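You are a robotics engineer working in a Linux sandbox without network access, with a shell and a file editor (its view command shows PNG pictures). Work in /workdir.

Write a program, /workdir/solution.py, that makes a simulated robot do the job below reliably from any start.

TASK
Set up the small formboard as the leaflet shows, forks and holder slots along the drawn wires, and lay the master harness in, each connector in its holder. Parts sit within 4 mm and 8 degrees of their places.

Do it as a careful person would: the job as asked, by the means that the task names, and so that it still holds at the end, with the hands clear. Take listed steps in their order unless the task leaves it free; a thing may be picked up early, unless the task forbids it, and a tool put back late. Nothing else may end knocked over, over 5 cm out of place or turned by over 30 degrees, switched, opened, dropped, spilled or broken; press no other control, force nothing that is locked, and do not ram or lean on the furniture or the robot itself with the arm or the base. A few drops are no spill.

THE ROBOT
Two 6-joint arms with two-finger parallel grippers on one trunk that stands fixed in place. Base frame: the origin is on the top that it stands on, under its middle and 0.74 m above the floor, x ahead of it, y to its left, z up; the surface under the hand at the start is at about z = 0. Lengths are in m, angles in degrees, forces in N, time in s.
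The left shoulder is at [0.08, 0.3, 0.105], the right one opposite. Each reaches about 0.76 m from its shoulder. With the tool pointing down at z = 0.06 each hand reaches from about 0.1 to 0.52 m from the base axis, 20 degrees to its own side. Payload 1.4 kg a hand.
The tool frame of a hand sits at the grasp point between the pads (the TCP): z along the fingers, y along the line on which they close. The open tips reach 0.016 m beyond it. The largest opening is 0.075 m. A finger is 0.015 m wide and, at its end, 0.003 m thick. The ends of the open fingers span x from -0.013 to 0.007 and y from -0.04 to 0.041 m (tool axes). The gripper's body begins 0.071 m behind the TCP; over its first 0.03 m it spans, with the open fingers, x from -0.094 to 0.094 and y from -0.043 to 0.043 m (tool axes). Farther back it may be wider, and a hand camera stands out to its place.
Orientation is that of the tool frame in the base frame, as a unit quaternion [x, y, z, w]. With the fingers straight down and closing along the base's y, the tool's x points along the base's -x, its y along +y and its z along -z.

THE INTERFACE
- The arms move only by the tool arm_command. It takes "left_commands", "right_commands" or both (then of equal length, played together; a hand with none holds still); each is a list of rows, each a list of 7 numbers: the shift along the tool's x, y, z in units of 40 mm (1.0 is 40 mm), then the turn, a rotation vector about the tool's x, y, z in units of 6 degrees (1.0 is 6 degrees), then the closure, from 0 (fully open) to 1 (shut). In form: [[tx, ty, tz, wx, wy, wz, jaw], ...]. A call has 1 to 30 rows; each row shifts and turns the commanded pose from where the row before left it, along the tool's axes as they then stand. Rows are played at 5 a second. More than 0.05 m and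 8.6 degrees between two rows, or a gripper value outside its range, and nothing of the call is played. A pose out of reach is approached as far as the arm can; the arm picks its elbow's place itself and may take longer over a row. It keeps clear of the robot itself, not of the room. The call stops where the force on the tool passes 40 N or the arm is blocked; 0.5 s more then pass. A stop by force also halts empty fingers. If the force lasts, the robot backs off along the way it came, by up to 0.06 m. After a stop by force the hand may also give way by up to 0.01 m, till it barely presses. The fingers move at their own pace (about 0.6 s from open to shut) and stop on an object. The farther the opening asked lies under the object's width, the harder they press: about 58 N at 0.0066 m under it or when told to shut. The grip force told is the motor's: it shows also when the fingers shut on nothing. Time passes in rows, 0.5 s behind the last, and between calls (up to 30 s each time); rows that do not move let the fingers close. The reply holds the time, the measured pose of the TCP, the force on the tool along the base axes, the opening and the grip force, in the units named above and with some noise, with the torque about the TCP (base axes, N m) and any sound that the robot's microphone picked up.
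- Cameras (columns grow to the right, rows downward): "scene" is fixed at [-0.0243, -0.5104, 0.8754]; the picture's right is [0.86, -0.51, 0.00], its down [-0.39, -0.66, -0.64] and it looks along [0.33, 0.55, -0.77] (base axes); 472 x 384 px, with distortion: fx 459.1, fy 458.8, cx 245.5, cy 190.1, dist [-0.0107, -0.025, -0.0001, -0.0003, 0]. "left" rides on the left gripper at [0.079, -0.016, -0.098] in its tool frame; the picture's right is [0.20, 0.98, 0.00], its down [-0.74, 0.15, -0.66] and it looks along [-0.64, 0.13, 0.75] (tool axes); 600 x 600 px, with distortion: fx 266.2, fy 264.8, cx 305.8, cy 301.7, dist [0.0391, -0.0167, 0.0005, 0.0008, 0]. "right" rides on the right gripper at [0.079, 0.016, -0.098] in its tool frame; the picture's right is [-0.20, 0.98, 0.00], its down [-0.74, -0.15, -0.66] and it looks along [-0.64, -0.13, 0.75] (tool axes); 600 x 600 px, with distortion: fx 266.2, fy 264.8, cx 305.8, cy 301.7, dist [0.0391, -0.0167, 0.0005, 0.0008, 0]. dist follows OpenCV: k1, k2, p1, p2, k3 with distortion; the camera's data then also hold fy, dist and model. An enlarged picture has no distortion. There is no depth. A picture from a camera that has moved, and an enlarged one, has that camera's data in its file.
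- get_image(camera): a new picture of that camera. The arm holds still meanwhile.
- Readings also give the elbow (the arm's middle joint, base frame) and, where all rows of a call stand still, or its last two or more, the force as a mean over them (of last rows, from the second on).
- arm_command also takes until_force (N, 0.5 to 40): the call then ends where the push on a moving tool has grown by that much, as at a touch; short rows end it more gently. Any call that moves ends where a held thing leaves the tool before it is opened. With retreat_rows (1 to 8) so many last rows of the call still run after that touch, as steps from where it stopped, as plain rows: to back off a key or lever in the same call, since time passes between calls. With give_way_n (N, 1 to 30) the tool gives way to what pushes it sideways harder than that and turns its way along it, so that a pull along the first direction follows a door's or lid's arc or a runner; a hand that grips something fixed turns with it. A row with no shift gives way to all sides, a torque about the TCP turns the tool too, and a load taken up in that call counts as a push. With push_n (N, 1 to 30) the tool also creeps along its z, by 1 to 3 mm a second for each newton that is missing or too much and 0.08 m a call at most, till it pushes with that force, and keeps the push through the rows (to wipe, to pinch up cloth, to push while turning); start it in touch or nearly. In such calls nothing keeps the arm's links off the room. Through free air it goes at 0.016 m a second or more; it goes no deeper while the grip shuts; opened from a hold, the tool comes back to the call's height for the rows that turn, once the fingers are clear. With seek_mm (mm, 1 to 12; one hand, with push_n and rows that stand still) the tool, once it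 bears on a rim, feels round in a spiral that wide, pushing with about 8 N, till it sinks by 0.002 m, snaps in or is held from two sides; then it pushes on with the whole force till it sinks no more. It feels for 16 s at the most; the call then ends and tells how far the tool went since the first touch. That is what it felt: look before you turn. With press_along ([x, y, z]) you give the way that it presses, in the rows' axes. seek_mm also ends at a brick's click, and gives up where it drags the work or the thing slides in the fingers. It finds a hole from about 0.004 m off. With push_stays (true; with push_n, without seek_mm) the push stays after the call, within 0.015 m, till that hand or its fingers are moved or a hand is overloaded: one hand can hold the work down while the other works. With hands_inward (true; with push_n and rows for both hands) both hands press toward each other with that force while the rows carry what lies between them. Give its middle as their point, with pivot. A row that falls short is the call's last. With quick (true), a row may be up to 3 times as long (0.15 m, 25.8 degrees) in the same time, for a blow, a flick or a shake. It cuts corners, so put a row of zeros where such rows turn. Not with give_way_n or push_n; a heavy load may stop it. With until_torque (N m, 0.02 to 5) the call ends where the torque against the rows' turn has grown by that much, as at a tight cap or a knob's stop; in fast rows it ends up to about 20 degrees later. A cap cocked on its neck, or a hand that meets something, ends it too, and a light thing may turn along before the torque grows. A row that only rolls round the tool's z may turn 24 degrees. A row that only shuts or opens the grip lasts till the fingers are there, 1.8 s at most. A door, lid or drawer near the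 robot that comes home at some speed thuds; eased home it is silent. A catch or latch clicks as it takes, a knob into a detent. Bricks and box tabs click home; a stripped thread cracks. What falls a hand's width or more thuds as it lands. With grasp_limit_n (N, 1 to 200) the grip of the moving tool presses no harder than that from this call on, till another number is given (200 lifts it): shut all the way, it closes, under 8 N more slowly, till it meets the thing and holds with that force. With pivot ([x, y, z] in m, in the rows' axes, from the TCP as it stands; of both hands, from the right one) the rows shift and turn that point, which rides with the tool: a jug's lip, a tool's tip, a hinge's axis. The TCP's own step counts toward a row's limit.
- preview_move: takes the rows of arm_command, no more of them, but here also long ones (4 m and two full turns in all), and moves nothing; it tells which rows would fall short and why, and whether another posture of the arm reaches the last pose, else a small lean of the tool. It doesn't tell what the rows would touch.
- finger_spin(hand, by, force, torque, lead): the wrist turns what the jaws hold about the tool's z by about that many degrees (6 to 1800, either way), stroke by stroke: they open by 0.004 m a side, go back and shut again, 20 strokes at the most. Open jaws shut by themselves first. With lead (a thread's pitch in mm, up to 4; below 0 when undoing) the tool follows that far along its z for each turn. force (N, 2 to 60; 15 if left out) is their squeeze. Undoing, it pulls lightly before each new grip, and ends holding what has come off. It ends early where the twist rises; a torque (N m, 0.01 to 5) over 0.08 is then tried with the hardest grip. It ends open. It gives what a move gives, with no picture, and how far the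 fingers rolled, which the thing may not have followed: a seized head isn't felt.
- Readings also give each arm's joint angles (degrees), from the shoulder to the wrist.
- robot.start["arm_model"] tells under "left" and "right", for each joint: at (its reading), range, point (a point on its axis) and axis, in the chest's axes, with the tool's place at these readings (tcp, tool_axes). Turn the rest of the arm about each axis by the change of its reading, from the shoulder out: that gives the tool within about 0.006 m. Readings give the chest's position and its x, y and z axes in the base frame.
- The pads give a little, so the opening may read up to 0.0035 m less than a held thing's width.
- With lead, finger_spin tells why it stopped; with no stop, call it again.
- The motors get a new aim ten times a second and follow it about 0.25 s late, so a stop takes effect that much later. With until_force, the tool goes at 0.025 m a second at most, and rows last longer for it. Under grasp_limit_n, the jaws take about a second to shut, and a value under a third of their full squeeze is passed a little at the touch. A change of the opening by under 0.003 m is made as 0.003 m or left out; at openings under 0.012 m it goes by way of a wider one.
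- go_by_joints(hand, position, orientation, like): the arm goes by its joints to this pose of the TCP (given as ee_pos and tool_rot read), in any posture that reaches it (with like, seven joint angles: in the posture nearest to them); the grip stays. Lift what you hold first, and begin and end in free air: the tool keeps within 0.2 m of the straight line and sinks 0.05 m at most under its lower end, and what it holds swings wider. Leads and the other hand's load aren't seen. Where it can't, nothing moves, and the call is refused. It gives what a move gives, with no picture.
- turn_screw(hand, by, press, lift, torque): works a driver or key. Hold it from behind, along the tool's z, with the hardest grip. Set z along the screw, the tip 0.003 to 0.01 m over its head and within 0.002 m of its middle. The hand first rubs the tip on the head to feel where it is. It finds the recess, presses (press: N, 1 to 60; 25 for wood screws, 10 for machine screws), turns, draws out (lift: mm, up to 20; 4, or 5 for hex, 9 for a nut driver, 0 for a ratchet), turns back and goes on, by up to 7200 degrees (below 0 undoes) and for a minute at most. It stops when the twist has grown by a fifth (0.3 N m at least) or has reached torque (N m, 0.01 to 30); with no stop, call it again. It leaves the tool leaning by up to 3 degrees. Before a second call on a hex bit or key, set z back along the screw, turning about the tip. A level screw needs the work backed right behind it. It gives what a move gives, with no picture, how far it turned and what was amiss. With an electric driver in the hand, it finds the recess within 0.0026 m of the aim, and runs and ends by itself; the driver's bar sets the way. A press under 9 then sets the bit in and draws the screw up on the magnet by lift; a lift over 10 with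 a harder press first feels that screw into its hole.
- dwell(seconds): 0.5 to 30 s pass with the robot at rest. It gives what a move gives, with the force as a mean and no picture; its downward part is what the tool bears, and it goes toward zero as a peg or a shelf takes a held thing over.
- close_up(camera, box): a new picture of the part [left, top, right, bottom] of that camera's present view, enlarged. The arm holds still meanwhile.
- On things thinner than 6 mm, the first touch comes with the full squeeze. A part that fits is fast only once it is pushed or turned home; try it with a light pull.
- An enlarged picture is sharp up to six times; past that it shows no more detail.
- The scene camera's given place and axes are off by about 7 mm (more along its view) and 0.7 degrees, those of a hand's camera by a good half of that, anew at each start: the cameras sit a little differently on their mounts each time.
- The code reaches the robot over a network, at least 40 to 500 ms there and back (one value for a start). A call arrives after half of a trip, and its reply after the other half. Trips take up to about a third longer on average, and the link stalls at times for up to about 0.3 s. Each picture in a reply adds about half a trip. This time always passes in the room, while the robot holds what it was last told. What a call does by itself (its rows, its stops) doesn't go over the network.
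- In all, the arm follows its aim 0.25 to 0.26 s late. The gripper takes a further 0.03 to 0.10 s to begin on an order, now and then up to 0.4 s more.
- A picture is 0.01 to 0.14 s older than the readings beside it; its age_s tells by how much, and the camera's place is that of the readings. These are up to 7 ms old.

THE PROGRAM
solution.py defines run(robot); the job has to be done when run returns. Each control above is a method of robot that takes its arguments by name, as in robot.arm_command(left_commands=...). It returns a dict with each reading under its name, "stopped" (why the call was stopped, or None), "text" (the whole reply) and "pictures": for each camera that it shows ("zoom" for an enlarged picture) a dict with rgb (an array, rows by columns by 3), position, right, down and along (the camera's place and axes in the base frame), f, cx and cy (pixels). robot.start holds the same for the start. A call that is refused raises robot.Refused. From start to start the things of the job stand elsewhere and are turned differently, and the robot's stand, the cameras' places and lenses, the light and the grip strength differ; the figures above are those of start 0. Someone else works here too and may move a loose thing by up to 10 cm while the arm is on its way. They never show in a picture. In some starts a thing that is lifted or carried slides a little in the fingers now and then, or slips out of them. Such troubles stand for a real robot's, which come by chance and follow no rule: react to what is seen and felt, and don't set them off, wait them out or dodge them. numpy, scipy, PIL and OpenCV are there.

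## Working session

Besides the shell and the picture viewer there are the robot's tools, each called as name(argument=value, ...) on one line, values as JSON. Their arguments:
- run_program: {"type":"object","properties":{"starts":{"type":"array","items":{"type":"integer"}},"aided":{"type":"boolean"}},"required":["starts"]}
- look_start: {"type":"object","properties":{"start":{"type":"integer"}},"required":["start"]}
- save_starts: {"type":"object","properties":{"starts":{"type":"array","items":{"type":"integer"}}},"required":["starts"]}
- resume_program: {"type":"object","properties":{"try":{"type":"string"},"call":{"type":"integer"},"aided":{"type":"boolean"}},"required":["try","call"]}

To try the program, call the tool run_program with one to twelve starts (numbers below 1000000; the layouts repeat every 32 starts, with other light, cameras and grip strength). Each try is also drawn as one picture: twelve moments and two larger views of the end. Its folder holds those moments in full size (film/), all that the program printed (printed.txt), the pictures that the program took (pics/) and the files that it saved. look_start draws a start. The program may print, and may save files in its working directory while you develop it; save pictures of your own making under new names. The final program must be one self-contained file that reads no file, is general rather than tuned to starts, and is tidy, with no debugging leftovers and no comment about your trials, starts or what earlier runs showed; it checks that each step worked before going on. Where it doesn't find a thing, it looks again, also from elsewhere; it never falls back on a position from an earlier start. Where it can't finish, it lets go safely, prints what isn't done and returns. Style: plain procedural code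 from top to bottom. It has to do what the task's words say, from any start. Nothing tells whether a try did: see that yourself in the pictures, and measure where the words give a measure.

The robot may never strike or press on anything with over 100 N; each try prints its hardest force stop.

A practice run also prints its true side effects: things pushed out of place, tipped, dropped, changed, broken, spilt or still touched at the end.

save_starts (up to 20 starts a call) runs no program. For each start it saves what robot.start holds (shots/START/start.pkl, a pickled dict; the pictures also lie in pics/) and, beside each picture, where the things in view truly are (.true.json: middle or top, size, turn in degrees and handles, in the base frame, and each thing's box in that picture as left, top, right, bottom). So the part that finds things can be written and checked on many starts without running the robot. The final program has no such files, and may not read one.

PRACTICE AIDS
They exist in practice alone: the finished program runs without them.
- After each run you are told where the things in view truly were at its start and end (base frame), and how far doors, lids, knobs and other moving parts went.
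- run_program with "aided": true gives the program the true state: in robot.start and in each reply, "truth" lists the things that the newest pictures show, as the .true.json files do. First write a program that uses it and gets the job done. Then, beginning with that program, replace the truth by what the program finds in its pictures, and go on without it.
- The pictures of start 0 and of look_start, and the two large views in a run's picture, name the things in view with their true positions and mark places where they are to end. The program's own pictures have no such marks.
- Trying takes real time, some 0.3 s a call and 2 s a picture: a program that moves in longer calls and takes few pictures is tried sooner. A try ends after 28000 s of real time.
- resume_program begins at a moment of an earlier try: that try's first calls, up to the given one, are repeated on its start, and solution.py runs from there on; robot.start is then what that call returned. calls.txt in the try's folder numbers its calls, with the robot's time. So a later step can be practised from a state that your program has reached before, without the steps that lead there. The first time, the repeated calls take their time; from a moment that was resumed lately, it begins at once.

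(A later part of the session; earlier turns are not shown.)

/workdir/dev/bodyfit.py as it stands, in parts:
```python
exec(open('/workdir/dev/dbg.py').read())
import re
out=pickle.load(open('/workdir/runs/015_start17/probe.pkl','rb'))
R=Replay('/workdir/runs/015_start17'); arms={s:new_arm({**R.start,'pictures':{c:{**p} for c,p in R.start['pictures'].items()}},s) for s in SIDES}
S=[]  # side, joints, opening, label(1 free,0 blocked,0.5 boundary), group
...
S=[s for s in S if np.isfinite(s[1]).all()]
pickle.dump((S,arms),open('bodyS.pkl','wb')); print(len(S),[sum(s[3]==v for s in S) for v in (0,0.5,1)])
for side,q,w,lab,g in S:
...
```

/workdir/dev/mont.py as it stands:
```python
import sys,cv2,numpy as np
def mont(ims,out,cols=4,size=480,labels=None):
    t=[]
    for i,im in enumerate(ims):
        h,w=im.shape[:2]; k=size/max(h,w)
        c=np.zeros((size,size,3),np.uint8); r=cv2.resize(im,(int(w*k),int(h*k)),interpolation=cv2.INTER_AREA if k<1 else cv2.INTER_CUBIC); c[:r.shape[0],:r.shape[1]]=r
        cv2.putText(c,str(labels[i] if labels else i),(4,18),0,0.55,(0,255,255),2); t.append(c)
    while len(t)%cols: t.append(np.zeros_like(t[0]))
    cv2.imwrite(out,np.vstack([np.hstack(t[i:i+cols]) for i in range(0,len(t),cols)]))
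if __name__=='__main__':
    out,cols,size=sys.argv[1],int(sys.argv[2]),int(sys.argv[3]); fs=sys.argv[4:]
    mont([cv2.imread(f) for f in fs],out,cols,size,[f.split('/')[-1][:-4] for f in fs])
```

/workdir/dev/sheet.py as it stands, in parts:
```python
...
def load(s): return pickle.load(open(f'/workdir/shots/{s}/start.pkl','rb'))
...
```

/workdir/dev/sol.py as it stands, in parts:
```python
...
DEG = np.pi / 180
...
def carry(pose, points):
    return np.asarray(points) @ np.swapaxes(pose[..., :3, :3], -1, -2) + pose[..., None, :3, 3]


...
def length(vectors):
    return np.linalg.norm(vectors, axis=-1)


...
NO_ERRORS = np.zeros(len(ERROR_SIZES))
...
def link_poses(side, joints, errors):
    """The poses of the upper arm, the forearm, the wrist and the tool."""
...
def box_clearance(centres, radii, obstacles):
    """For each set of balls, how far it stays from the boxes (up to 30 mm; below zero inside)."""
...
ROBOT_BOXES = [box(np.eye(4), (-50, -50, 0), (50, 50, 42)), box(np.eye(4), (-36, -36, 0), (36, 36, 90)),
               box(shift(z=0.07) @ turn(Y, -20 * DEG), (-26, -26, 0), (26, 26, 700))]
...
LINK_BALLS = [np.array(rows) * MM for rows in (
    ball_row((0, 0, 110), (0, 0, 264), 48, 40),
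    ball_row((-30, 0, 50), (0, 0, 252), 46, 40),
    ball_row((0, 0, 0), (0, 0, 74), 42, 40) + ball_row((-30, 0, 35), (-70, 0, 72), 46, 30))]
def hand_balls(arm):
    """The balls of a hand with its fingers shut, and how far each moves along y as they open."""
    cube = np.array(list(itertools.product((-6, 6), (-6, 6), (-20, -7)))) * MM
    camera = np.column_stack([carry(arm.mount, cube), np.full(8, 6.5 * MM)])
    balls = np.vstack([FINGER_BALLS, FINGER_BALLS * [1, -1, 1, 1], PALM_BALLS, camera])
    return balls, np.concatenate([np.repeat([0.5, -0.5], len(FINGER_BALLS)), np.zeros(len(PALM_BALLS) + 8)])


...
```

```bash
cd /workdir/dev; sed -i "s#R=Replay('/workdir/runs/015_start17')#R=Replay('/workdir/runs/013_start17')#" bodyfit.py; python3 bodyfit.py
```

```text
2400 [145, 28, 2227]
('011_start1', 186) left [ 0.07  -0.172  0.067] [-85.  19. 104.  15.  15.  17.] 0.0302 tips z 51.0 x 48.0 90.0 y -193.0 -164.0
('011_start14', 405) right [ 0.222 -0.176  0.057] [  79.  -39.  162.   41.   37. -109.] 0.0133 tips z 32.0 x 108.0 230.0 y -214.0 -148.0
('012_start0', 417) right [ 0.109 -0.199  0.075] [ 37. -21. 137.  74.  -8.  42.] 0.034 tips z 58.0 x 97.0 126.0 y -223.0 -178.0
('012_start2', 446) right [ 0.114 -0.194  0.076] [ 58. -39. 140.  69. -15. -52.] 0.0486 tips z 58.0 x 84.0 141.0 y -208.0 -171.0
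('012_start2', 589) left [ 0.113 -0.174  0.069] [-86.  30.  81.  41. -10. -16.] 0.0491 tips z 51.0 x 84.0 144.0 y -197.0 -162.0
('013_start17', 314) left [ 0.034 -0.172  0.075] [-84.  34.  76.  53.  38.  66.] 0.0391 tips z 58.0 x 11.0 47.0 y -199.0 -148.0
('013_start17', 335) left [ 0.035 -0.17   0.077] [ -81.   35.   75.   62.   20. -106.] 0.0391 tips z 59.0 x 16.0 64.0 y -196.0 -139.0
('013_start17', 354) left [ 0.037 -0.169  0.073] [-78.  30.  90.  37.  58.  66.] 0.0391 tips z 59.0 x 12.0 54.0 y -194.0 -142.0
('013_start17', 373) left [ 0.036 -0.168  0.075] [ -76.   35.   86.   50.   40. -102.] 0.0391 tips z 50.0 x 22.0 156.0 y -192.0 -81.0
('013_start17', 406) right [ 0.063 -0.189  0.075] [ 83. -31. 138.  74.   9.  58.] 0.0391 tips z 56.0 x 49.0 85.0 y -213.0 -163.0
('013_start17', 419) left [ 0.041 -0.168  0.075] [-80.  31.  83.  47.  49.  68.] 0.0391 tips z 60.0 x 17.0 53.0 y -195.0 -144.0
('013_start17', 439) left [ 0.036 -0.17   0.077] [ -81.   35.   76.   62.   20. -106.] 0.0391 tips z 59.0 x 16.0 64.0 y -196.0 -139.0
('013_start17', 441) left [ 0.036 -0.17   0.077] [ -81.   35.   76.   62.   20. -106.] 0.0391 tips z 59.0 x 16.0 64.0 y -196.0 -139.0
('013_start17', 455) left [ 0.03  -0.174  0.078] [ -79.   35.   81.   55.   30. -104.] 0.0391 tips z 60.0 x 9.0 122.0 y -200.0 -89.0
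('013_start17', 476) left [ 0.042 -0.165  0.074] [ -73.   36.   91.   43.   50. -100.] 0.0391 tips z 31.0 x 101.0 158.0 y -170.0 -79.0
('013_start17', 491) left [ 0.042 -0.169  0.077] [-87.  36.  69.  62.  28.  67.] 0.0391 tips z 59.0 x 20.0 52.0 y -196.0 -145.0
('013_start17', 527) right [ 0.061 -0.19   0.075] [ 85. -31. 138.  74.  10.  59.] 0.0391 tips z 56.0 x 47.0 79.0 y -214.0 -164.0
('013_start17', 541) left [ 0.041 -0.167  0.076] [ -80.   35.   77.   62.   20. -105.] 0.0391 tips z 59.0 x 21.0 69.0 y -192.0 -136.0
('013_start17', 556) left [ 0.025 -0.176  0.073] [-83.  32.  83.  44.  48.  65.] 0.0391 tips z 57.0 x 1.0 37.0 y -204.0 -153.0
('013_start17', 558) left [ 0.025 -0.176  0.073] [-83.  32.  83.  44.  48.  65.] 0.0391 tips z 57.0 x 0.0 37.0 y -204.0 -153.0
('013_start17', 568) right [ 0.057 -0.189  0.075] [ 67. -16. 134.  76.  -6.  41.] 0.0391 tips z 57.0 x 38.0 81.0 y -214.0 -157.0
('013_start17', 598) right [ 0.06  -0.191  0.075] [ 99. -35. 139.  76.  20.  73.] 0.0391 tips z 56.0 x 48.0 80.0 y -214.0 -164.0
('013_start17', 616) left [ 0.045 -0.165  0.075] [ -74.   35.   87.   49.   41. -100.] 0.0391 tips z 48.0 x 31.0 165.0 y -188.0 -77.0
('013_start17', 635) left [ 0.04  -0.168  0.077] [ -81.   35.   76.   62.   20. -105.] 0.0391 tips z 59.0 x 20.0 68.0 y -194.0 -137.0
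('013_start17', 654) left [ 0.027 -0.172  0.073] [ -75.   36.   92.   40.   50. -104.] 0.0391 tips z 30.0 x 86.0 143.0 y -178.0 -87.0
('013_start20', 569) left [ 0.112 -0.191  0.075] [-81.  22.  97.  18.  10.   7.] 0.0489 tips z 57.0 x 83.0 142.0 y -208.0 -187.0
('013_start20', 589) left [ 0.111 -0.185  0.071] [-80.  15. 123. -21.  14.   4.] 0.0489 tips z 57.0 x 81.0 144.0 y -205.0 -175.0
('013_start21', 467) left [0.121 0.156 0.103] [-108.  -35.  140.   76.  -22.   94.] 0.049 tips z 85.0 x 91.0 142.0 y 126.0 189.0
```

```bash
cd /workdir/dev; cat > bodyfit2.py <<'EOF'
exec(open('/workdir/dev/dbg.py').read())
from scipy.optimize import minimize
S,arms=pickle.load(open('bodyS.pkl','rb'))
rng=np.random.default_rng(0)
S=[s for s in S if s[3]<1 or not isinstance(s[4],tuple) or rng.random()<0.35]
C=[];L=[];lab=np.array([s[3] for s in S])
for side,q,w,l,g in S:
    links=link_poses(side,q,NO_ERRORS); hand,spr=hand_balls(arms[side]); c=carry(links[3],hand[:,:3])+spr[:,None]*links[3][:3,1]*w
    C.append(c); L.append(np.concatenate([carry(k,b[:,:3]) for k,b in zip(links[1:3],LINK_BALLS[1:])]))
C=np.array(C);L=np.array(L);rad=hand[:,3]; lrad=np.vstack(LINK_BALLS[1:])[:,3]
keep=(spr==0)|(hand[:,3]==0)&(np.arange(len(hand))%2==0)|(hand[:,2]>0.0155)
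C=C[:,keep];rad=rad[keep];isf=(spr!=0)[keep]; print(C.shape)
def sd(P,r,low,high):
    P=P*1000; P=np.stack([P[...,0]-60,np.abs(P[...,1])-300,P[...,2]],-1)
    d=np.abs(P-(np.add(low,high))/2)-np.subtract(high,low)/2
    return (length(np.maximum(d,0))+np.minimum(d.max(-1),0)-r*1000)
tr=np.minimum(box_clearance(C,rad,ROBOT_BOXES),box_clearance(L,lrad,ROBOT_BOXES))*1000
def parts(p):
    a,b,c,m,e,f,g,mt=p
    return np.array([sd(C,rad,(-a,-b,-50),(a,b,c)).min(1)-m, sd(C,rad,(-e,-f,-50),(e,f,g)).min(1)-m, tr-mt])
def loss(p):
    d=parts(p).min(0); e=np.where(lab==1,np.maximum(-d,0),np.where(lab==0,np.maximum(d,0),2*np.abs(d)))
    return np.log1p(e/2).sum()
best=None
for p0 in ([60,115,40,18,45,45,130,5],[80,130,56,2,60,60,150,5]):
    r=minimize(loss,p0,method='Powell',options=dict(maxfev=900,xtol=0.01,ftol=1e-3)); print(r.x.round(1),r.fun,flush=True)
    if best is None or r.fun<best.fun: best=r
P=parts(best.x); d=P.min(0)
out=pickle.load(open('/workdir/runs/015_start17/probe.pkl','rb'))
for s,dd,pp in zip(S,d,P.T):
    if s[3]==0.5 or (s[3]==1 and dd<-3) or (s[3]==0 and dd>3):
        g=s[4]; print(s[3],g if isinstance(g,tuple) else (out[g][0],*np.round(out[g][2:4],3).tolist(),*out[g][4:6]),(s[1]/DEG).round(),pp.round())
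EOF
timeout 550 python3 bodyfit2.py | cut -c1-170
```

```text
(1342, 116, 3)
[ 17.5 105.2  43.6  16.4  22.1  36.  137.9  -3.3] 187.1316160729592
[ 34.6 122.9  56.4  -2.1  38.   47.8 156.4  -3.4] 195.32993074676295
1 ('left', 0.0, 0.11, 180, 80) [-119.  -10.  133.   57.   -0.   68.] [ 49.  94. -14.]
1 ('left', 0.0, 0.11, 180, 80) [-119.   -7.  138.   49.   -0.   68.] [ 38.  94. -12.]
1 ('left', 0.0, 0.16, 180, 0) [-113.  -14.  134.   60.   -0.    0.] [ 26.   2. -13.]
1 ('left', 0.0, 0.16, 180, 0) [-113.  -16.  129.   67.   -0.    0.] [ 31.  24. -13.]
0 ('left', 0.05, 0.06, 150, 0) [-92. -25. 134.  41.  -0.  -0.] [65. 42. 12.]
1 ('left', 0.05, 0.11, 180, 80) [-105.  -15.  123.   72.   -0.   68.] [ 58.  94. -10.]
1 ('left', 0.05, 0.11, 180, 80) [-105.  -14.  130.   65.   -0.   68.] [ 47.  89. -20.]
1 ('left', 0.05, 0.11, 150, 0) [-93. -38. 138.  50.  -0.  -0.] [75. -6. 33.]
0 ('left', 0.05, 0.21, 180, 0) [-96. -31. 131.  81.   0.  -0.] [34. 29. 33.]
0 ('left', 0.1, 0.16, 180, 80) [-90. -25. 136.  68.  -0.  64.] [ 6. 43. 33.]
0 ('left', 0.1, 0.21, 180, 0) [-66. -29. 132.  77.  -0.  -0.] [24. 35. 33.]
1 ('left', 0.15, 0.06, 150, 0) [-69. -15. 147.  18.   0.   0.] [-4. 57. 33.]
1 ('left', 0.15, 0.11, 150, 0) [-65. -29. 153.  26.  -0.   0.] [-4. 12. 33.]
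0 ('left', 0.15, 0.21, 180, 0) [-45. -22. 135.  67.  -0.  -0.] [37.  8. 33.]
0 ('left', 0.15, 0.21, 180, 80) [-63. -29. 143.  66.  -0.  62.] [20. 22. 33.]
1 ('left', 0.2, 0.16, 150, 0) [-45. -36. 140.  47.   0.   0.] [68. -4. 33.]
0 ('left', 0.025, -0.085, 180, 80) [-101.   29.   83.   68.   -0.   74.] [ 72. 114.  11.]
1 ('left', 0.025, -0.16, 150, 0) [-94.  25.  91.  34.  -0.  -0.] [ 4. 31. -7.]
0 ('left', 0.05, -0.06, 180, 0) [-92.  30.  81.  69.   0.  -0.] [61. 82.  7.]
0 ('left', 0.05, -0.085, 180, 80) [-98.  29.  86.  66.  -0.  74.] [ 67. 110.  15.]
1 ('left', 0.05, -0.085, 150, 0) [-91.  13. 118.  20.  -0.  -0.] [ 68. 105.  -3.]
1 ('left', 0.05, -0.185, 150, 0) [-91.  30.  81.  39.  -0.  -0.] [-5. 16. 24.]
0 ('left', 0.075, -0.085, 180, 80) [-94.  30.  90.  60.  -0.  74.] [ 47. 102.  13.]
1 ('left', 0.075, -0.16, 150, 0) [-88.  28.  98.  24.   0.  -0.] [-6. 29.  5.]
0 ('left', 0.1, -0.06, 180, 80) [-90.  24.  93.  63.  -0.  73.] [ 73. 116.  11.]
1 ('left', 0.1, -0.16, 150, 0) [-85.  28.  96.  26.   0.  -0.] [-5. 26. 22.]
0 ('left', 0.125, -0.16, 150, 0) [-82.  29.  97.  24.   0.  -0.] [ 5. 25. 30.]
0 ('left', 0.125, -0.185, 150, 0) [-82.  31.  80.  39.   0.   0.] [12. 13. 33.]
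0 ('right', 0.0, -0.085, 180, 80) [ 95.  -7. 122.  66.  -0.  69.] [ 81. 121.   9.]
0 ('right', 0.0, -0.11, 180, 80) [ 96.  -9. 135.  54.  -0.  68.] [45. 95.  5.]
1 ('right', 0.0, -0.11, 150, 0) [108. -36. 139.  47.   0.   0.] [66. -3. 33.]
1 ('right', 0.0, -0.135, 150, 0) [110. -42. 137.  55.  -0.   0.] [72. -8. 33.]
1 ('right', 0.0, -0.16, 180, 0) [113. -14. 134.  60.   0.  -0.] [ 26.   2. -13.]
1 ('right', 0.0, -0.16, 180, 0) [113. -16. 129.  67.   0.  -0.] [ 31.  24. -13.]
0 ('right', 0.0, -0.16, 180, 80) [ 98. -21. 143.  57.  -0.  65.] [12. 47. 17.]
0 ('right', 0.0, -0.185, 180, 0) [118. -21. 134.  67.  -0.  -0.] [10.  9. 15.]
0 ('right', 0.0, -0.185, 180, 80) [100. -29. 139.  70.  -0.  63.] [ 9. 25. 33.]
0 ('right', 0.025, -0.06, 180, 80) [ 88.  -4. 112.  72.  -0.  70.] [108. 146.   8.]
0 ('right', 0.025, -0.085, 180, 80) [ 88.  -7. 126.  61.  -0.  69.] [ 71. 116.  16.]
1 ('right', 0.025, -0.085, 150, 0) [ 99. -27. 152.  25.  -0.   0.] [-3. 17.  8.]
1 ('right', 0.025, -0.11, 180, 0) [100.  -8. 111.  77.   0.  -0.] [92. 88. -6.]
1 ('right', 0.025, -0.11, 180, 0) [100.  -7. 117.  70.   0.  -0.] [75. 66. -6.]
1 ('right', 0.025, -0.11, 150, 0) [100. -37. 138.  50.   0.   0.] [75. -7. 33.]
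1 ('right', 0.025, -0.135, 180, 0) [102. -12. 128.  64.  -0.  -0.] [ 42.  27. -10.]
0 ('right', 0.025, -0.135, 180, 80) [ 88. -14. 144.  50.  -0.  66.] [ 7. 67. 33.]
1 ('right', 0.025, -0.16, 180, 0) [104. -17. 134.  63.  -0.  -0.] [17.  3. -8.]
0 ('right', 0.025, -0.16, 180, 80) [ 88. -25. 137.  69.  -0.  64.] [ 4. 43. 33.]
0 ('right', 0.025, -0.21, 180, 0) [111. -30. 132.  78.  -0.   0.] [24. 33. 33.]
0 ('right', 0.05, -0.06, 180, 80) [ 82.  -2. 122.  60.  -0.  70.] [ 93. 140.   4.]
0 ('right', 0.05, -0.06, 150, 0) [ 92. -25. 134.  41.   0.   0.] [65. 41. 12.]
0 ('right', 0.05, -0.085, 180, 80) [ 82.  -6. 132.  53.  -0.  69.] [ 58. 115.  10.]
1 ('right', 0.05, -0.085, 150, 0) [ 93. -28. 152.  26.  -0.  -0.] [-6. 16. 11.]
0 ('right', 0.05, -0.11, 180, 0) [ 93.  -8. 118.  70.   0.   0.] [72. 65.  8.]
1 ('right', 0.05, -0.11, 150, 0) [ 93. -38. 138.  50.   0.   0.] [74. -7. 33.]
0 ('right', 0.05, -0.135, 180, 80) [ 79. -16. 143.  53.  -0.  66.] [ 9. 65. 33.]
0 ('right', 0.05, -0.185, 180, 0) [ 95. -25. 134.  71.  -0.  -0.] [ 5. 18. 33.]
0 ('right', 0.05, -0.21, 180, 0) [ 96. -31. 131.  81.  -0.   0.] [34. 29. 33.]
0 ('right', 0.075, -0.06, 180, 0) [ 86.   5. 115.  61.   0.  -0.] [101.  88.   8.]
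0 ('right', 0.075, -0.06, 150, 0) [ 86. -23. 145.  28.  -0.  -0.] [15. 43.  7.]
0 ('right', 0.075, -0.085, 180, 0) [ 86.  -0. 122.  58.  -0.   0.] [85. 62.  8.]
1 ('right', 0.075, -0.085, 150, 0) [ 86. -28. 152.  26.  -0.  -0.] [-6. 18. 11.]
0 ('right', 0.075, -0.11, 180, 0) [ 85.  -5. 129.  56.  -0.  -0.] [62. 35.  6.]
1 ('right', 0.075, -0.11, 150, 0) [ 85. -38. 138.  50.  -0.   0.] [74. -5. 33.]
0 ('right', 0.075, -0.135, 180, 80) [ 71. -15. 145.  50.  -0.  66.] [ 5. 64. 33.]
0 ('right', 0.075, -0.16, 180, 0) [ 84. -18. 135.  63.   0.  -0.] [14.  4. 33.]
0 ('right', 0.075, -0.185, 180, 0) [ 83. -25. 134.  71.   0.  -0.] [ 5. 18. 33.]
0 ('right', 0.075, -0.21, 180, 0) [ 81. -31. 133.  78.  -0.   0.] [24. 29. 33.]
1 ('right', 0.1, -0.085, 150, 0) [ 79. -27. 152.  25.  -0.   0.] [-6. 22. 32.]
0 ('right', 0.1, -0.16, 180, 80) [ 58. -25. 136.  68.  -0.  64.] [ 6. 41. 33.]
0 ('right', 0.1, -0.21, 180, 0) [ 66. -29. 132.  77.   0.   0.] [24. 35. 33.]
1 ('right', 0.125, -0.085, 150, 0) [ 73. -25. 151.  24.  -0.  -0.] [-6. 27. 33.]
0 ('right', 0.125, -0.11, 150, 0) [ 71. -36. 142.  44.  -0.   0.] [54.  4. 33.]
1 ('right', 0.125, -0.135, 150, 0) [ 68. -41. 137.  55.  -0.   0.] [74. -5. 33.]
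0 ('right', 0.125, -0.185, 180, 80) [ 43. -27. 144.  62.  -0.  63.] [17. 26. 33.]
0 ('right', 0.125, -0.21, 180, 0) [ 54. -26. 135.  71.  -0.   0.] [17. 18. 33.]
0 ('right', 0.125, -0.235, 180, 0) [ 45. -31. 133.  78.  -0.   0.] [33. 29. 33.]
1 ('right', 0.15, -0.06, 150, 0) [ 69. -15. 147.  18.  -0.  -0.] [-5. 56. 33.]
1 ('right', 0.15, -0.085, 150, 0) [ 67. -22. 149.  23.  -0.   0.] [-4. 33. 33.]
1 ('right', 0.15, -0.11, 150, 0) [ 65. -29. 153.  26.   0.  -0.] [-4. 11. 33.]
1 ('right', 0.15, -0.135, 150, 0) [ 61. -39. 138.  51.   0.   0.] [74. -7. 33.]
0 ('right', 0.15, -0.21, 180, 0) [ 45. -22. 135.  67.   0.   0.] [37.  8. 33.]
0 ('right', 0.15, -0.21, 180, 80) [ 27. -29. 143.  66.  -0.  62.] [37. 25. 33.]
0 ('right', 0.15, -0.235, 180, 0) [ 36. -26. 135.  71.  -0.  -0.] [42. 18. 33.]
1 ('right', 0.175, -0.085, 150, 0) [ 62. -18. 149.  19.  -0.  -0.] [-7. 42. 33.]
1 ('right', 0.175, -0.16, 150, 0) [ 51. -40. 136.  54.  -0.   0.] [85. -5. 33.]
1 ('right', 0.2, -0.16, 150, 0) [ 45. -36. 140.  47.  -0.  -0.] [67. -5. 33.]
1 ('right', 0.2, -0.185, 150, 0) [ 39. -40. 136.  54.   0.   0.] [86. -6. 33.]
1 ('right', 0.225, -0.21, 150, 0) [ 29. -39. 138.  51.   0.   0.] [79. -8. 33.]
1 ('right', 0.225, -0.235, 150, 0) [ 22. -41. 137.  55.  -0.  -0.] [87. -4. 33.]
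1 ('right', 0.0, 0.16, 150, 0) [97. 25. 78. 47.  0. -0.] [53. 63. -4.]
0 ('right', 0.05, 0.06, 180, 0) [92. 30. 81. 69. -0.  0.] [62. 82.  7.]
0 ('right', 0.15, 0.21, 150, 0) [80. 39. 74. 37. -0.  0.] [23. 13. 33.]
0.5 ('011_start1', 186) [-85.  19. 104.  15.  15.  17.] [-2. 45. 33.]
0.5 ('011_start14', 405) [  79.  -39.  162.   41.   37. -109.] [-0. 23. 33.]
0.5 ('012_start0', 417) [ 37. -21. 137.  74.  -8.  42.] [10. 19. 33.]
1 ('012_start11', 469) [127.   8. 114.  87.   9.  -2.] [43. 73. -4.]
0.5 ('012_start2', 446) [ 58. -39. 140.  69. -15. -52.] [ 3. 11. 33.]
0.5 ('012_start2', 589) [-86.  30.  81.  41. -10. -16.] [-0. 10. 29.]
1 ('013_start16', 502) [ 97.  -6. 156.  28.  52. -84.] [12. 80. -6.]
0.5 ('013_start17', 314) [-84.  34.  76.  53.  38.  66.] [-0. 34. 33.]
0.5 ('013_start17', 335) [ -81.   35.   75.   62.   20. -106.] [ 0. 43. 33.]
0.5 ('013_start17', 354) [-78.  30.  90.  37.  58.  66.] [ 2. 47. 33.]
0.5 ('013_start17', 373) [ -76.   35.   86.   50.   40. -102.] [-0. 50. 33.]
0.5 ('013_start17', 406) [ 83. -31. 138.  74.   9.  58.] [-0. 17. 33.]
0.5 ('013_start17', 419) [-80.  31.  83.  47.  49.  68.] [ 1. 43. 33.]
0.5 ('013_start17', 439) [ -81.   35.   76.   62.   20. -106.] [ 1. 43. 33.]
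0.5 ('013_start17', 441) [ -81.   35.   76.   62.   20. -106.] [ 1. 43. 33.]
0.5 ('013_start17', 455) [ -79.   35.   81.   55.   30. -104.] [ 2. 43. 33.]
0.5 ('013_start17', 476) [ -73.   36.   91.   43.   50. -100.] [ 1. 56. 33.]
0.5 ('013_start17', 491) [-87.  36.  69.  62.  28.  67.] [ 1. 32. 33.]
0.5 ('013_start17', 527) [ 85. -31. 138.  74.  10.  59.] [ 0. 16. 33.]
0.5 ('013_start17', 541) [ -80.   35.   77.   62.   20. -105.] [ 1. 46. 33.]
0.5 ('013_start17', 556) [-83.  32.  83.  44.  48.  65.] [ 6. 35. 33.]
0.5 ('013_start17', 558) [-83.  32.  83.  44.  48.  65.] [ 6. 35. 33.]
0.5 ('013_start17', 568) [ 67. -16. 134.  76.  -6.  41.] [ 0. 25. 33.]
0.5 ('013_start17', 598) [ 99. -35. 139.  76.  20.  73.] [ 0. 10. 33.]
0.5 ('013_start17', 616) [ -74.   35.   87.   49.   41. -100.] [ 1. 55. 33.]
0.5 ('013_start17', 635) [ -81.   35.   76.   62.   20. -105.] [ 1. 45. 33.]
0.5 ('013_start17', 654) [ -75.   36.   92.   40.   50. -104.] [-2. 49. 33.]
0.5 ('013_start20', 569) [-81.  22.  97.  18.  10.   7.] [ 1. 39. 33.]
0.5 ('013_start20', 589) [-80.  15. 123. -21.  14.   4.] [ 0. 47. 33.]
0.5 ('013_start21', 467) [-108.  -35.  140.   76.  -22.   94.] [47.  5. 33.]
```

```bash
cd /workdir/dev; cat > bodyfit3.py <<'EOF'
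exec(open('/workdir/dev/bodyfit2.py').read().split('def parts')[0])
h=hand[keep]; grp=np.where(isf,0,np.where(h[:,0]>0.04,2,1))
ok=tr>16; 
C,L,lab,S=C[ok],L[ok],lab[ok],[s for s,k in zip(S,ok) if k]; print(len(S),(lab==0).sum())
def cyl(P,r,x0,R,top):
    P=P*1000; d=np.stack([np.hypot(P[...,0]-60-x0,np.abs(P[...,1])-300)-R,P[...,2]-top],-1)
    return length(np.maximum(d,0))+np.minimum(d.max(-1),0)-r*1000
def parts(p):
    a,b,c,e,f,g,m0,m1,m2=p; m=np.array([m0,m1,m2])[grp]
    A=sd(C,rad,(-a,-b,-50),(a,b,c))-m; B=(cyl(C,rad,f-20,e,g) if CYL else sd(C,rad,(-e,-f,-50),(e,f,g)))-m
    return np.array([M[:,grp==k].min(1) for M in (A,B) for k in range(3)])
def loss(p):
    d=parts(p).min(0); e=np.where(lab==1,np.maximum(-d,0),np.where(lab==0,np.maximum(d,0),2*np.abs(d)))
    return np.log1p(e/2).sum()
best=None
for CYL,p0 in ((1,[30,105,42,40,20,140,16,10,25]),(0,[30,105,42,35,35,140,16,10,25])):
    r=minimize(loss,p0,method='Powell',options=dict(maxfev=1200,xtol=0.01,ftol=1e-3)); r=minimize(loss,r.x,method='Nelder-Mead',options=dict(maxfev=700)); print(CYL,r.x.round(1),r.fun,flush=True)
    if best is None or r.fun<best.fun: best=r; bc=CYL
CYL=bc; P=parts(best.x); d=P.min(0)
out=pickle.load(open('/workdir/runs/015_start17/probe.pkl','rb'))
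for s,dd,pp in zip(S,d,P.T):
    if (s[3]==0.5 and abs(dd)>2) or (s[3]==1 and dd<-3) or (s[3]==0 and dd>3):
        g=s[4]; print(s[3],g if isinstance(g,tuple) else (out[g][0],*np.round(out[g][2:4],3).tolist(),*out[g][4:6]),(s[1]/DEG).round(),pp.round())
EOF
timeout 550 python3 bodyfit3.py | cut -c1-170
```

```text
(1342, 116, 3)
1126 89
1 [ 24.2 104.7  39.7  41.8  20.9 144.1  20.2  17.6  10.2] 95.90637967837918
0 [ 26.2 103.8  40.4  18.7  39.9 142.4  19.6  13.3  11.9] 92.15474263649644
1 ('left', 0.05, 0.11, 150, 0) [-93. -38. 138.  50.  -0.  -0.] [ 78. 108.  83.  92.  49.  -7.]
0 ('left', 0.05, 0.21, 180, 0) [-96. -31. 131.  81.   0.  -0.] [ 34. 118. 150.  23.  39.  48.]
0 ('left', 0.1, 0.21, 180, 0) [-66. -29. 132.  77.  -0.  -0.] [ 24. 108. 140.  32.  39.  38.]
0 ('left', 0.15, 0.21, 180, 0) [-45. -22. 135.  67.  -0.  -0.] [ 26.  87. 110.  60.  45.   8.]
0 ('left', 0.15, 0.21, 180, 80) [-63. -29. 143.  66.  -0.  62.] [ 12.  59. 125.  23.  25.  75.]
1 ('left', 0.05, -0.185, 150, 0) [-91.  30.  81.  39.  -0.  -0.] [ -5.  80. 129.   7.  25. 146.]
1 ('left', 0.1, -0.16, 150, 0) [-85.  28.  96.  26.   0.  -0.] [ -6.  48. 120.  19.  33. 171.]
1 ('right', 0.0, -0.135, 150, 0) [110. -42. 137.  55.  -0.   0.] [ 69. 113.  92.  79.  43.  -5.]
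1 ('right', 0.025, -0.11, 150, 0) [100. -37. 138.  50.   0.   0.] [ 79. 108.  82.  96.  50.  -6.]
0 ('right', 0.025, -0.135, 180, 80) [ 88. -14. 144.  50.  -0.  66.] [ 5. 27. 85. 62. 66. 97.]
0 ('right', 0.025, -0.21, 180, 0) [111. -30. 132.  78.  -0.   0.] [ 24. 108. 140.  29.  37.  38.]
1 ('right', 0.05, -0.11, 150, 0) [ 93. -38. 138.  50.   0.   0.] [ 78. 108.  82.  94.  49.  -8.]
0 ('right', 0.05, -0.135, 180, 80) [ 79. -16. 143.  53.  -0.  66.] [ 8. 35. 88. 60. 64. 94.]
0 ('right', 0.05, -0.185, 180, 0) [ 95. -25. 134.  71.  -0.  -0.] [  4.  89. 120.  48.  44.  18.]
0 ('right', 0.05, -0.21, 180, 0) [ 96. -31. 131.  81.  -0.   0.] [ 34. 118. 150.  23.  39.  48.]
1 ('right', 0.075, -0.11, 150, 0) [ 85. -38. 138.  50.  -0.   0.] [ 77. 108.  82.  92.  49.  -6.]
0 ('right', 0.075, -0.135, 180, 80) [ 71. -15. 145.  50.  -0.  66.] [ 4. 26. 79. 60. 63. 96.]
0 ('right', 0.075, -0.185, 180, 0) [ 83. -25. 134.  71.   0.  -0.] [  5.  89. 120.  48.  44.  18.]
0 ('right', 0.075, -0.21, 180, 0) [ 81. -31. 133.  78.  -0.   0.] [ 24. 108. 140.  23.  33.  38.]
0 ('right', 0.1, -0.21, 180, 0) [ 66. -29. 132.  77.   0.   0.] [ 24. 108. 140.  32.  39.  38.]
0 ('right', 0.125, -0.11, 150, 0) [ 71. -36. 142.  44.  -0.   0.] [ 76.  93.  62. 100.  46.   5.]
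1 ('right', 0.125, -0.135, 150, 0) [ 68. -41. 137.  55.  -0.   0.] [ 71. 113.  92.  79.  44.  -6.]
0 ('right', 0.125, -0.185, 180, 80) [ 43. -27. 144.  62.  -0.  63.] [ 5. 54. 94. 24. 28. 65.]
0 ('right', 0.125, -0.21, 180, 0) [ 54. -26. 135.  71.  -0.   0.] [ 10.  89. 120.  43.  40.  18.]
0 ('right', 0.125, -0.235, 180, 0) [ 45. -31. 133.  78.  -0.   0.] [ 28. 109. 140.  25.  35.  38.]
1 ('right', 0.15, -0.135, 150, 0) [ 61. -39. 138.  51.   0.   0.] [ 77. 108.  82.  89.  44.  -8.]
0 ('right', 0.15, -0.21, 180, 0) [ 45. -22. 135.  67.   0.   0.] [ 26.  87. 110.  60.  45.   8.]
0 ('right', 0.15, -0.21, 180, 80) [ 27. -29. 143.  66.  -0.  62.] [ 26.  70. 100.  24.  29.  61.]
0 ('right', 0.15, -0.235, 180, 0) [ 36. -26. 135.  71.  -0.  -0.] [ 32.  97. 120.  46.  45.  18.]
1 ('right', 0.175, -0.16, 150, 0) [ 51. -40. 136.  54.  -0.   0.] [ 85. 118.  92.  85.  48.  -6.]
1 ('right', 0.2, -0.185, 150, 0) [ 39. -40. 136.  54.   0.   0.] [ 98. 124.  92.  88.  51.  -5.]
0 ('right', 0.2, -0.235, 180, 0) [ 25. -12. 138.  55.   0.   0.] [76. 93. 73. 95. 65.  7.]
0 ('right', 0.225, -0.185, 150, 0) [ 35. -35. 142.  44.   0.   0.] [103. 112.  66. 107.  55.   6.]
1 ('right', 0.1, 0.16, 150, 0) [85. 27. 95. 28. -0.  0.] [ -4.  56. 125.  22.  33. 171.]
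0 ('right', 0.15, 0.21, 150, 0) [80. 39. 74. 37. -0.  0.] [ 15.  45.  96.  17.  17. 130.]
0.5 ('011_start1', 186) [-85.  19. 104.  15.  15.  17.] [ -3.  81. 130.  38.  54. 172.]
0.5 ('012_start0', 417) [ 37. -21. 137.  74.  -8.  42.] [  4.  88. 133.  16.  25.  61.]
1 ('012_start0', 437) [-81.  26.  94.  22.   9.  10.] [ -3.  65. 121.  14.  33. 162.]
1 ('012_start2', 586) [-86.  30.  81.  41. -10. -16.] [ -5.  76. 127.   2.  25. 148.]
1 ('012_start2', 587) [-86.  30.  81.  41. -10. -16.] [ -5.  76. 127.   2.  25. 148.]
0.5 ('012_start2', 589) [-86.  30.  81.  41. -10. -16.] [ -5.  76. 127.   2.  25. 148.]
1 ('013_start17', 677) [-79.  31.  91.  33.  58.  64.] [ -4.  42.  76.  34.  48. 125.]
```

```bash
cd /workdir/runs; for r in 011_start14 011_start6 012_start6 013_start16; do echo == $r; grep -n -B9 -A7 "seek_mm" $r/log.txt | cut -c1-230; done | grep -v "^--" | grep -v "  fit " | head -90
```

```text
== 011_start14
411-[772 1429s]     in hand: across 1.0 along 0.8 
412-[772 1429s]   red [ 0.139 -0.026  0.017] t90 l w37 tool 48>-42 -> board [-150   70] -90 c7.7
413-[776 1441s]     plate 0.94 484 [0.7, 0.4, 0.6, 0.1, -0.3, 0.0]
415-[777 1441s]     in hand: across 0.2 along 0.5 
416-[781 1447s]   entry off [ 0.8 -0.2  0.4] ang 0.3 F [-0.2, 0.0, -1.3] w 0.0364 
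417-[782 1450s]   lowered off [ 0.3 -0.1 11.5] ang 0.7 F [-1.5, -0.2, 0.4] w 0.0364 ["stopped in row 10 (left hand): the force on the tool changed by as much as was asked; the commanded pose now lies on the row's line, as far alon
418-[783 1451s]   pressed {} off [ 0.3 -0.5 10.4] ang 1.1 F [-1.5, 8.7, 9.6] w 0.0364 
419:[784 1454s]   pressed {'seek_mm': 5.0} off [0.5 1.9 1.6] ang 2.4 F [-0.3, 0.4, 2.3] w 0.0364 ['the left tool went since the first touch: [0.0001, 0.0013, -0.0097]', 'stopped in row 6 (left hand): it sank and bears again, or is
420-[785 1455s]   eased off [-0.1 -0.2  0.2] ang 0.1 F [1.0, 1.9, 1.3] w 0.0364 
421-[786 1456s]   opened 0.008 off [-0.6 -0.3  0. ] ang 0.0 F [1.1, 1.4, -0.2] w 0.0533 
422-[789 1460s]     plate 0.97 619 [1.3, -1.0, 0.6, 0.1, -0.4, 0.3]
424-[790 1460s]     seated within 0.6
425-[790 1460s] red [0.399 0.245 0.026] t0 l w33 tool 30>30 -> board [155  70] 180 c0.7
== 011_start6
95-[361 800s]     in hand: across 1.3 along 0.5 
96-[361 800s]   fork [ 0.529 -0.014  0.014] t0 r w14 tool 41>41 -> board [108  70] 180 c0.1
97-[364 806s]     plate 0.96 357 [-0.2, -0.5, -0.4, -0.1, 0.2, -0.1]
99-[365 806s]     in hand: across 0.2 along 1.0 
100-[369 812s]   entry off [-0.9 -0.6 -2. ] ang 0.4 F [1.2, 1.5, 0.1] w 0.0133 
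101-[370 814s]   lowered off [ 0.2 -0.7 10.5] ang 0.6 F [-1.8, -4.1, -1.3] w 0.0133 ["stopped in row 8 (right hand): the force on the tool changed by as much as was asked; the commanded pose now lies on the row's line, as far alon
102-[371 816s]   pressed {} off [ 0.3 -1.1  9.3] ang 0.8 F [-2.1, 1.3, 9.7] w 0.0133 
103:[372 828s]   pressed {'seek_mm': 5.0} off [-0.5 -1.   0.5] ang 3.6 F [0.1, 1.4, 3.5] w 0.0131 ['the right tool went since the first touch: [-0.0007, -0.0003, -0.01]', 'stopped in row 6 (right hand): it sank and bears again, or
104-[373 829s]   eased off [-0.2  0.2  0.1] ang 0.2 F [-0.1, 0.5, 1.4] w 0.0131 
105-[374 830s]   opened 0.008 off [-0.7  0.1 -0. ] ang 0.3 F [-1.8, -1.0, -0.8] w 0.0302 
106-[377 834s]     plate 0.91 363 [1.3, 1.2, 0.3, -0.1, 0.2, 0.1]
108-[378 834s]     seated within 0.4
109-[378 834s] fork [ 0.238 -0.258  0.007] t89 r w23 tool -29>60 -> board [-55 -70] 0 c3.3
117-[390 855s]     in hand: across 0.9 along 0.3 
118-[390 855s]   fork [ 0.239 -0.258  0.007] t90 r w23 tool -30>60 -> board [-55 -70] 0 c0.1
119-[394 868s]     plate 0.86 364 [-0.9, -2.0, -0.3, -0.2, 0.0, 0.3]
121-[395 868s]     in hand: across 0.2 along 0.5 
122-[399 874s]   entry off [-0.4 -0.6  0.3] ang 0.5 F [-0.4, -1.2, -0.8] w 0.022 
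123-[400 877s]   lowered off [-0.1  1.5 11.1] ang 1.0 F [0.2, -0.7, 0.1] w 0.022 ["stopped in row 11 (right hand): the force on the tool changed by as much as was asked; the commanded pose now lies on the row's line, as far along 
124-[401 879s]   pressed {} off [0.  1.2 9.1] ang 1.4 F [1.2, -5.2, 8.2] w 0.022 
125:[402 885s]   pressed {'seek_mm': 5.0} off [ 1.1  1.4 -0.5] ang 2.8 F [0.0, -0.1, 1.1] w 0.022 ['the right tool went since the first touch: [0.0006, 0.0001, -0.0111]', 'stopped in row 6 (right hand): it sank and bears again, or
126-[403 886s]   eased off [ 0.1  0.  -0.1] ang 0.2 F [-0.3, -1.2, 2.3] w 0.022 
127-[404 888s]   opened 0.008 off [-0.2 -0.5 -1. ] ang 0.4 F [-0.3, 0.1, -0.1] w 0.039 
128-[407 892s]     plate 0.86 420 [0.1, 0.7, 0.2, -0.1, 0.1, 0.0]
130-[408 892s]     seated within 0.7
== 012_start6
121-[326 695s]     in hand: across 1.2 along 0.5 
122-[326 695s]   fork [ 0.239 -0.257  0.007] t90 r w23 tool -30>60 -> board [-55 -70] 0 c0.2
123-[330 708s]     plate 0.87 379 [-0.4, -2.2, -0.4, -0.1, -0.1, 0.2]
125-[331 708s]     in hand: across 0.5 along -0.0 
126-[335 714s]   entry off [-0.  -0.4 -0.7] ang 0.4 F [-0.1, 1.5, 0.4] w 0.022 
127-[336 717s]   lowered off [-1.8  1.5 13.7] ang 0.8 F [-0.3, -1.7, 0.1] w 0.022 ["stopped in row 9 (right hand): the force on the tool changed by as much as was asked; the commanded pose now lies on the row's line, as far along 
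128-[337 719s]   pressed {} off [-1.3  1.3 10.9] ang 1.3 F [-0.5, -8.4, 7.3] w 0.022 
129:[338 726s]   pressed {'seek_mm': 5.0} off [-0.1  0.6  0.7] ang 1.1 F [0.6, -2.1, -0.6] w 0.022 ['the right tool went since the first touch: [0.0008, -0.0006, -0.012]', 'stopped in row 6 (right hand): it sank and bears again, o
130-[339 728s]   eased off [ 0.1 -0.1  0. ] ang 0.1 F [-1.0, -1.3, 0.9] w 0.022 
131-[340 729s]   opened 0.008 off [0.4 0.3 0. ] ang 0.1 F [0.2, -2.1, 0.8] w 0.039 
132-[343 733s]     plate 0.86 449 [0.5, 0.5, 0.7, -0.0, -0.0, -0.0]
134-[344 733s]     seated within 0.4
135-[344 733s] fork [0.472 0.193 0.01 ] t68 l w23 tool 27>-10 -> None [252 461] 101 c33.4
== 013_start16
219-[489 1055s]     in hand: across 1.0 along -0.0 
220-[489 1055s]   fork [ 0.343 -0.403  0.008] t90 r w23 tool 52>-38 -> block [-112   58] 0 c5.6
221-[493 1071s]     plate 0.93 347 [1.9, -2.0, -0.8, 0.1, -0.1, -0.1]
223-[494 1071s]     in hand: across 0.3 along 0.0 
224-[497 1076s]   entry off [0.2 0.  0.3] ang 0.3 F [-1.2, -1.4, 0.1] w 0.022 
225-[498 1078s]   lowered off [ 0.2  0.7 10.2] ang 0.8 F [-0.1, -0.5, 0.0] w 0.022 ["stopped in row 9 (right hand): the force on the tool changed by as much as was asked; the commanded pose now lies on the row's line, as far along
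226-[499 1080s]   pressed {} off [0.1 0.6 9.7] ang 1.2 F [-11.3, -0.5, 12.0] w 0.022 
227:[500 1087s]   pressed {'seek_mm': 5.0} off [-13.2   0.1  -3.2] ang 14.7 F [-1.1, 0.9, -0.2] w 0.022 ['the right tool went since the first touch: [-0.0133, -0.0018, -0.0129]', 'stopped in row 6 (right hand): the force on the to
228-[501 1088s]   eased off [ 0.   0.1 -0. ] ang 0.2 F [-3.1, 0.8, 2.1] w 0.022 
229-[502 1089s]   opened 0.008 off [-1.2  5.7  0.6] ang 2.0 F [-4.2, 4.0, 8.4] w 0.0387 
230-[505 1094s]     plate 0.97 642 [-9.4, -3.6, -1.9, -0.1, 0.2, 1.9]
232-[506 1094s]     seated within 0.2
233-[506 1094s] fork [ 0.228 -0.125  0.021] t0 r w23 tool 20>20 -> board [108  70] 180 c0.5
276-[568 1207s]     in hand: across 1.1 along 0.4 
277-[568 1207s]   post [ 0.153 -0.301  0.015] t1 r w15 tool -31>-30 -> block [112   0] 180 c14.7
278-[572 1220s]     plate 0.68 189 [3.5, 2.3, -1.5, 0.3, -0.3, 1.0]
280-[573 1220s]     in hand: across 0.1 along -0.4 
281-[576 1224s]   entry off [-0.3 -0.2 -0.1] ang 0.3 F [-0.5, 0.1, -0.6] w 0.0135 
282-[577 1227s]   lowered off [ 2.5 -4.3 15.1] ang 2.6 F [-1.2, -0.3, 1.0] w 0.0135 ["stopped in row 10 (right hand): the force on the tool changed by as much as was asked; the commanded pose now lies on the row's line, as far alo
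283-[578 1229s]   pressed {} off [ 4.  -5.7 13.1] ang 4.5 F [-1.8, 1.9, 8.2] w 0.0135 
284:[579 1246s]   pressed {'seek_mm': 5.0} off [-0.4  1.7 10.4] ang 8.1 F [-2.0, -1.9, 7.4] w 0.0138 ['the right tool went since the first touch: [-0.004, 0.0039, -0.002]']
285-[581 1247s]     plate 0.66 181 [3.8, 0.6, -1.8, 0.3, -0.3, 1.1]
287-[582 1247s]     in hand: across 0.5 along 4.3 slid
288-[585 1253s]   entry off [-0.2 -0.1 -0.1] ang 0.2 F [0.6, 1.5, -0.1] w 0.0138 
289-[586 1256s]   lowered off [ 2.6 -2.5  8.7] ang 2.0 F [-1.1, 1.6, 5.4] w 0.0138 
290-[587 1258s]   pressed {} off [ 3.9 -3.4  7.6] ang 3.4 F [-2.6, 0.1, 7.5] w 0.0138 
291:[588 1272s]   pressed {'seek_mm': 5.0} off [13.5 -4.3  6.7] ang 5.3 F [-0.2, 2.2, 9.1] w 0.0138 ['the right tool went since the first touch: [0.0096, -0.0011, -0.0006]']
292-[589 1272s]   eased off [0.4 0.1 0.4] ang 0.1 F [0.4, 0.7, 5.8] w 0.0138 
293-[590 1274s]   opened 0.008 off [ -3.8   5.8 -12.6] ang 4.6 F [-0.4, 1.5, 1.2] w 0.0307 
294-[593 1278s]     plate 0.7 236 [4.5, 0.5, -0.0, 0.1, -0.2, 1.4]
296-[594 1278s]     seated within None
297-[594 1278s]   LOST post [ 0.451 -0.185  0.021]
298-[598 1288s] STUCK
```

```bash
cd /workdir/dev; cat bench.py; cat kview.py; cd ../runs; cat 01[123]*/log.txt | grep "    plate" | python3 -c "
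import sys,re,numpy as np
R=[[float(x) for x in re.findall(r'-?\d+\.?\d*',l.split('plate')[1])] for l in sys.stdin]; R=np.array(R); print(len(R))
print('match',np.percentile(R[:,0],[0,0.5,1,2,5,50])); print('count',np.percentile(R[:,1],[0,0.5,1,2,5,50]))
d=np.hypot(R[:,2],R[:,3]); print('xy',np.percentile(d,[50,90,98,99,99.5,100])); print('z',np.percentile(abs(R[:,4]),[50,90,98,99,100])); print('yaw',np.percentile(abs(R[:,7]),[50,90,98,99,100]))
print(R[np.argsort(R[:,0])[:12]].tolist())"
```

```text
"""bench.py what runs... ; what in load, slide, seat, hover"""
import sys,copy
args=sys.argv[1:]; __name__='x'
exec(open('/workdir/dev/kview.py').read())
what=args[0]; verbose='-v' in args; runs=[os.path.basename(p) for a in args[1:] if a!='-v' for p in sorted(glob.glob('/workdir/runs/'+a))]
LAST=[None]; _ffh=fit_from_here
def fit_from_here(*a,**k):
    LAST[0]=_ffh(*a,**k); return LAST[0]
def note(job,*a): pass
def keep(job,name,**k): CUR.fit=k
rng=np.random.default_rng(0); rows=[]; ims=[]; labels=[]
def perr(kind,ref,pose):
    d=inverse(ref)@pose; tip=carry_point(d,[0,0,-0.0143])-[0,0,-0.0143]; r=to_twist(d)[3:]/DEG
    if kind=='post': r[2]=(r[2]+45)%90-45
    return np.array([length(tip[:2])*1000,abs(tip[2])*1000,length(r[:2]),abs(r[2])])
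for run in runs:
    ref=None
    for f in sorted(glob.glob(f'/workdir/runs/{run}/k/*_fit.pkl')):
        n=int(os.path.basename(f)[:4]); k=pickle.load(open(f,'rb')); job=k.job; job.robot=Record(n=n,t=0); arm=k.picture.arm; CUR=Record(fit=None); thing=k.thing
        take_picture=lambda *a,**kw:k.picture
        typ='load' if arm.load is not None else 'hover' if any(t is thing for t in job.things) else 'seat'
        if typ=='hover': ref=None
        if typ=='load' and ref is None: ref=thing.in_hand.copy()
        bad=False
        if what in('load','slide') and typ=='load':
            thing.in_hand=ref.copy(); ok=measure_load(job,arm); base=thing.in_hand.copy(); e=perr(thing.kind,ref,base)
            if what=='slide':
                a=rng.uniform(0,2*np.pi); s=rng.uniform(3,8)*MM
                thing.in_hand=shift(s*np.cos(a),0,-abs(s*np.sin(a)))@shift(z=0.008)@turn(Y,rng.uniform(-10,10)*DEG)@shift(z=-0.008)@ref
                ok=measure_load(job,arm); e=perr(thing.kind,base,thing.in_hand)
            m=LAST[0].match if LAST[0] else 0; bad=not ok or e[0]>2.2 or e[1]>3.5 or e[2]>4 or e[3]>4
            rows.append((thing.kind,[*e,m,bad]))
        elif what in('seat','raised','turned') and typ=='seat' and thing.kind!='harness':
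            seat=k.guesses[0]
            if what=='raised': seat=shift(z=-rng.uniform(5,14)*MM)@seat
            if what=='turned':
                if thing.kind in('post','harness'): continue
                seat=seat@turn(Z,(90 if thing.kind=='fork' else rng.choice([90,180,270]))*DEG)
            measure_seat=lambda *a:seat
            ok=is_seated(job,arm,thing,None); fit=LAST[0]; e=perr(thing.kind,k.guesses[0],fit.pose) if fit else np.zeros(4)
            bad=ok!=(what=='seat'); rows.append((thing.kind,[*e,fit.match if fit else 0,bad]))
        elif what=='hover' and typ=='hover':
            fit=fit_from_here(job,arm,thing,k.guesses,k.covariance); e=perr(thing.kind,k.pose,fit.pose) if fit else np.zeros(4)
            bad=fit is None or e[0]>1 or e[2]>2; rows.append((thing.kind,[*e,fit.match if fit else 0,bad]))
        else: continue
        if bad:
            print(run,n,thing.kind,np.round(rows[-1][1][:5],2),flush=True)
            sh=KINDS[thing.kind].shape; ims.append(draw_shape(k.picture,sh,CUR.fit['pose'],draw_shape(k.picture,sh,tool_of(arm)@ref if typ=='load' else k.guesses[0],col=(255,0,255)))); labels.append(f'{run} {n}')
for kind in ['fork','post','white','holder','harness']:
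    a=np.array([r for kk,r in rows if kk==kind or (kind=='holder' and kk in HOLDERS and kk!='white')],float)
    if len(a): print(kind,len(a),'bad',int(a[:,5].sum()),'med',np.median(a[:,:5],0).round(2),'p90',np.percentile(a[:,:4],90,axis=0).round(2),'match p5',np.percentile(a[:,4],5).round(2))
if ims: show(ims[:12],4,400,labels[:12],out=f'/workdir/dev/v/{what}.png')
exec(open('/workdir/dev/dbg.py').read())
def truth_at(R,n):
    return R.log[n-1][2].get('truth') or []
def kload(run,n): return pickle.load(open(glob.glob(f'/workdir/runs/{run}/k/{n:04d}_*.pkl')[0],'rb'))
def true_frame(job,y=None):
    """matrix from my frame to the true frame, by the board (true x 0.33, yaw -90)"""
    y=min((0.2,0.1,0.15,0.25,0.05,0.0,0.3),key=lambda v:abs(v-job.board[1,3])) if y is None else y
    return shift(0.33,y,0.026)@turn(Z,-90*DEG)@inverse(job.board)
if __name__=='__main__':
    ims=[];labels=[];Rs={}
    for a in sys.argv[1:]:
        if 'start' in a: run=a; R=Rs.setdefault(run,Replay('/workdir/runs/'+run)); continue
        n=int(a); k=kload(run,n); shape=KINDS[k.thing.kind].shape if hasattr(k,'thing') else (BOARD if k.plate=='board' else BLOCK)
        im=draw_shape(k.picture,shape,k.guesses[0],col=(255,0,255)) if hasattr(k,'guesses') else None
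        ims.append(draw_shape(k.picture,shape,k.pose,im))
        P=true_frame(k.job)@k.pose
        near=sorted(truth_at(R,n),key=lambda t:length(np.array(t['centre'])-P[:3,3]))[:1]
        labels.append(f"{n} tilt {np.degrees(np.arccos(k.pose[2,2])):.1f} "+''.join(f"true {t.get('tilt')} yaw {t['yaw']}/{heading(P)/DEG:.1f}" for t in near))
        print(labels[-1],near and near[0]['centre'],P[:3,3].round(4))
    show(ims,3,500,labels)
604
match [0.65    0.70015 0.7303  0.8     0.84    0.93   ]
count [ 78.    178.045 184.15  198.06  219.3   480.5  ]
xy [ 0.85440037  1.6643317   2.37907081  2.68101355  3.83075    10.06578363]
z [0.4 0.9 1.3 1.6 2.2]
yaw [0.1 0.2 0.3 0.3 1.9]
[[0.65, 78.0, -1.9, -0.3, -0.8, -0.1, 0.3, 0.0], [0.66, 181.0, 3.8, 0.6, -1.8, 0.3, -0.3, 1.1], [0.68, 189.0, 3.5, 2.3, -1.5, 0.3, -0.3, 1.0], [0.7, 236.0, 4.5, 0.5, -0.0, 0.1, -0.2, 1.4], [0.71, 255.0, 1.2, 1.0, -0.4, -0.1, -0.0, 0.0], [0.73, 168.0, 0.6, -0.4, 0.1, -0.1, 0.0, -0.0], [0.73, 265.0, -0.1, -0.3, -0.8, -0.2, 0.1, -0.2], [0.74, 202.0, 1.5, 1.0, 0.4, -0.1, 0.1, 0.0], [0.76, 184.0, -1.2, 0.0, 0.9, -0.1, -0.0, -0.0], [0.77, 612.0, -0.1, 0.4, -0.1, -0.0, -0.0, -0.3], [0.79, 193.0, -1.8, 0.6, -0.7, -0.0, 0.2, 0.3], [0.8, 505.0, -0.6, -0.6, 0.1, -0.0, -0.1, -0.1]]
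```

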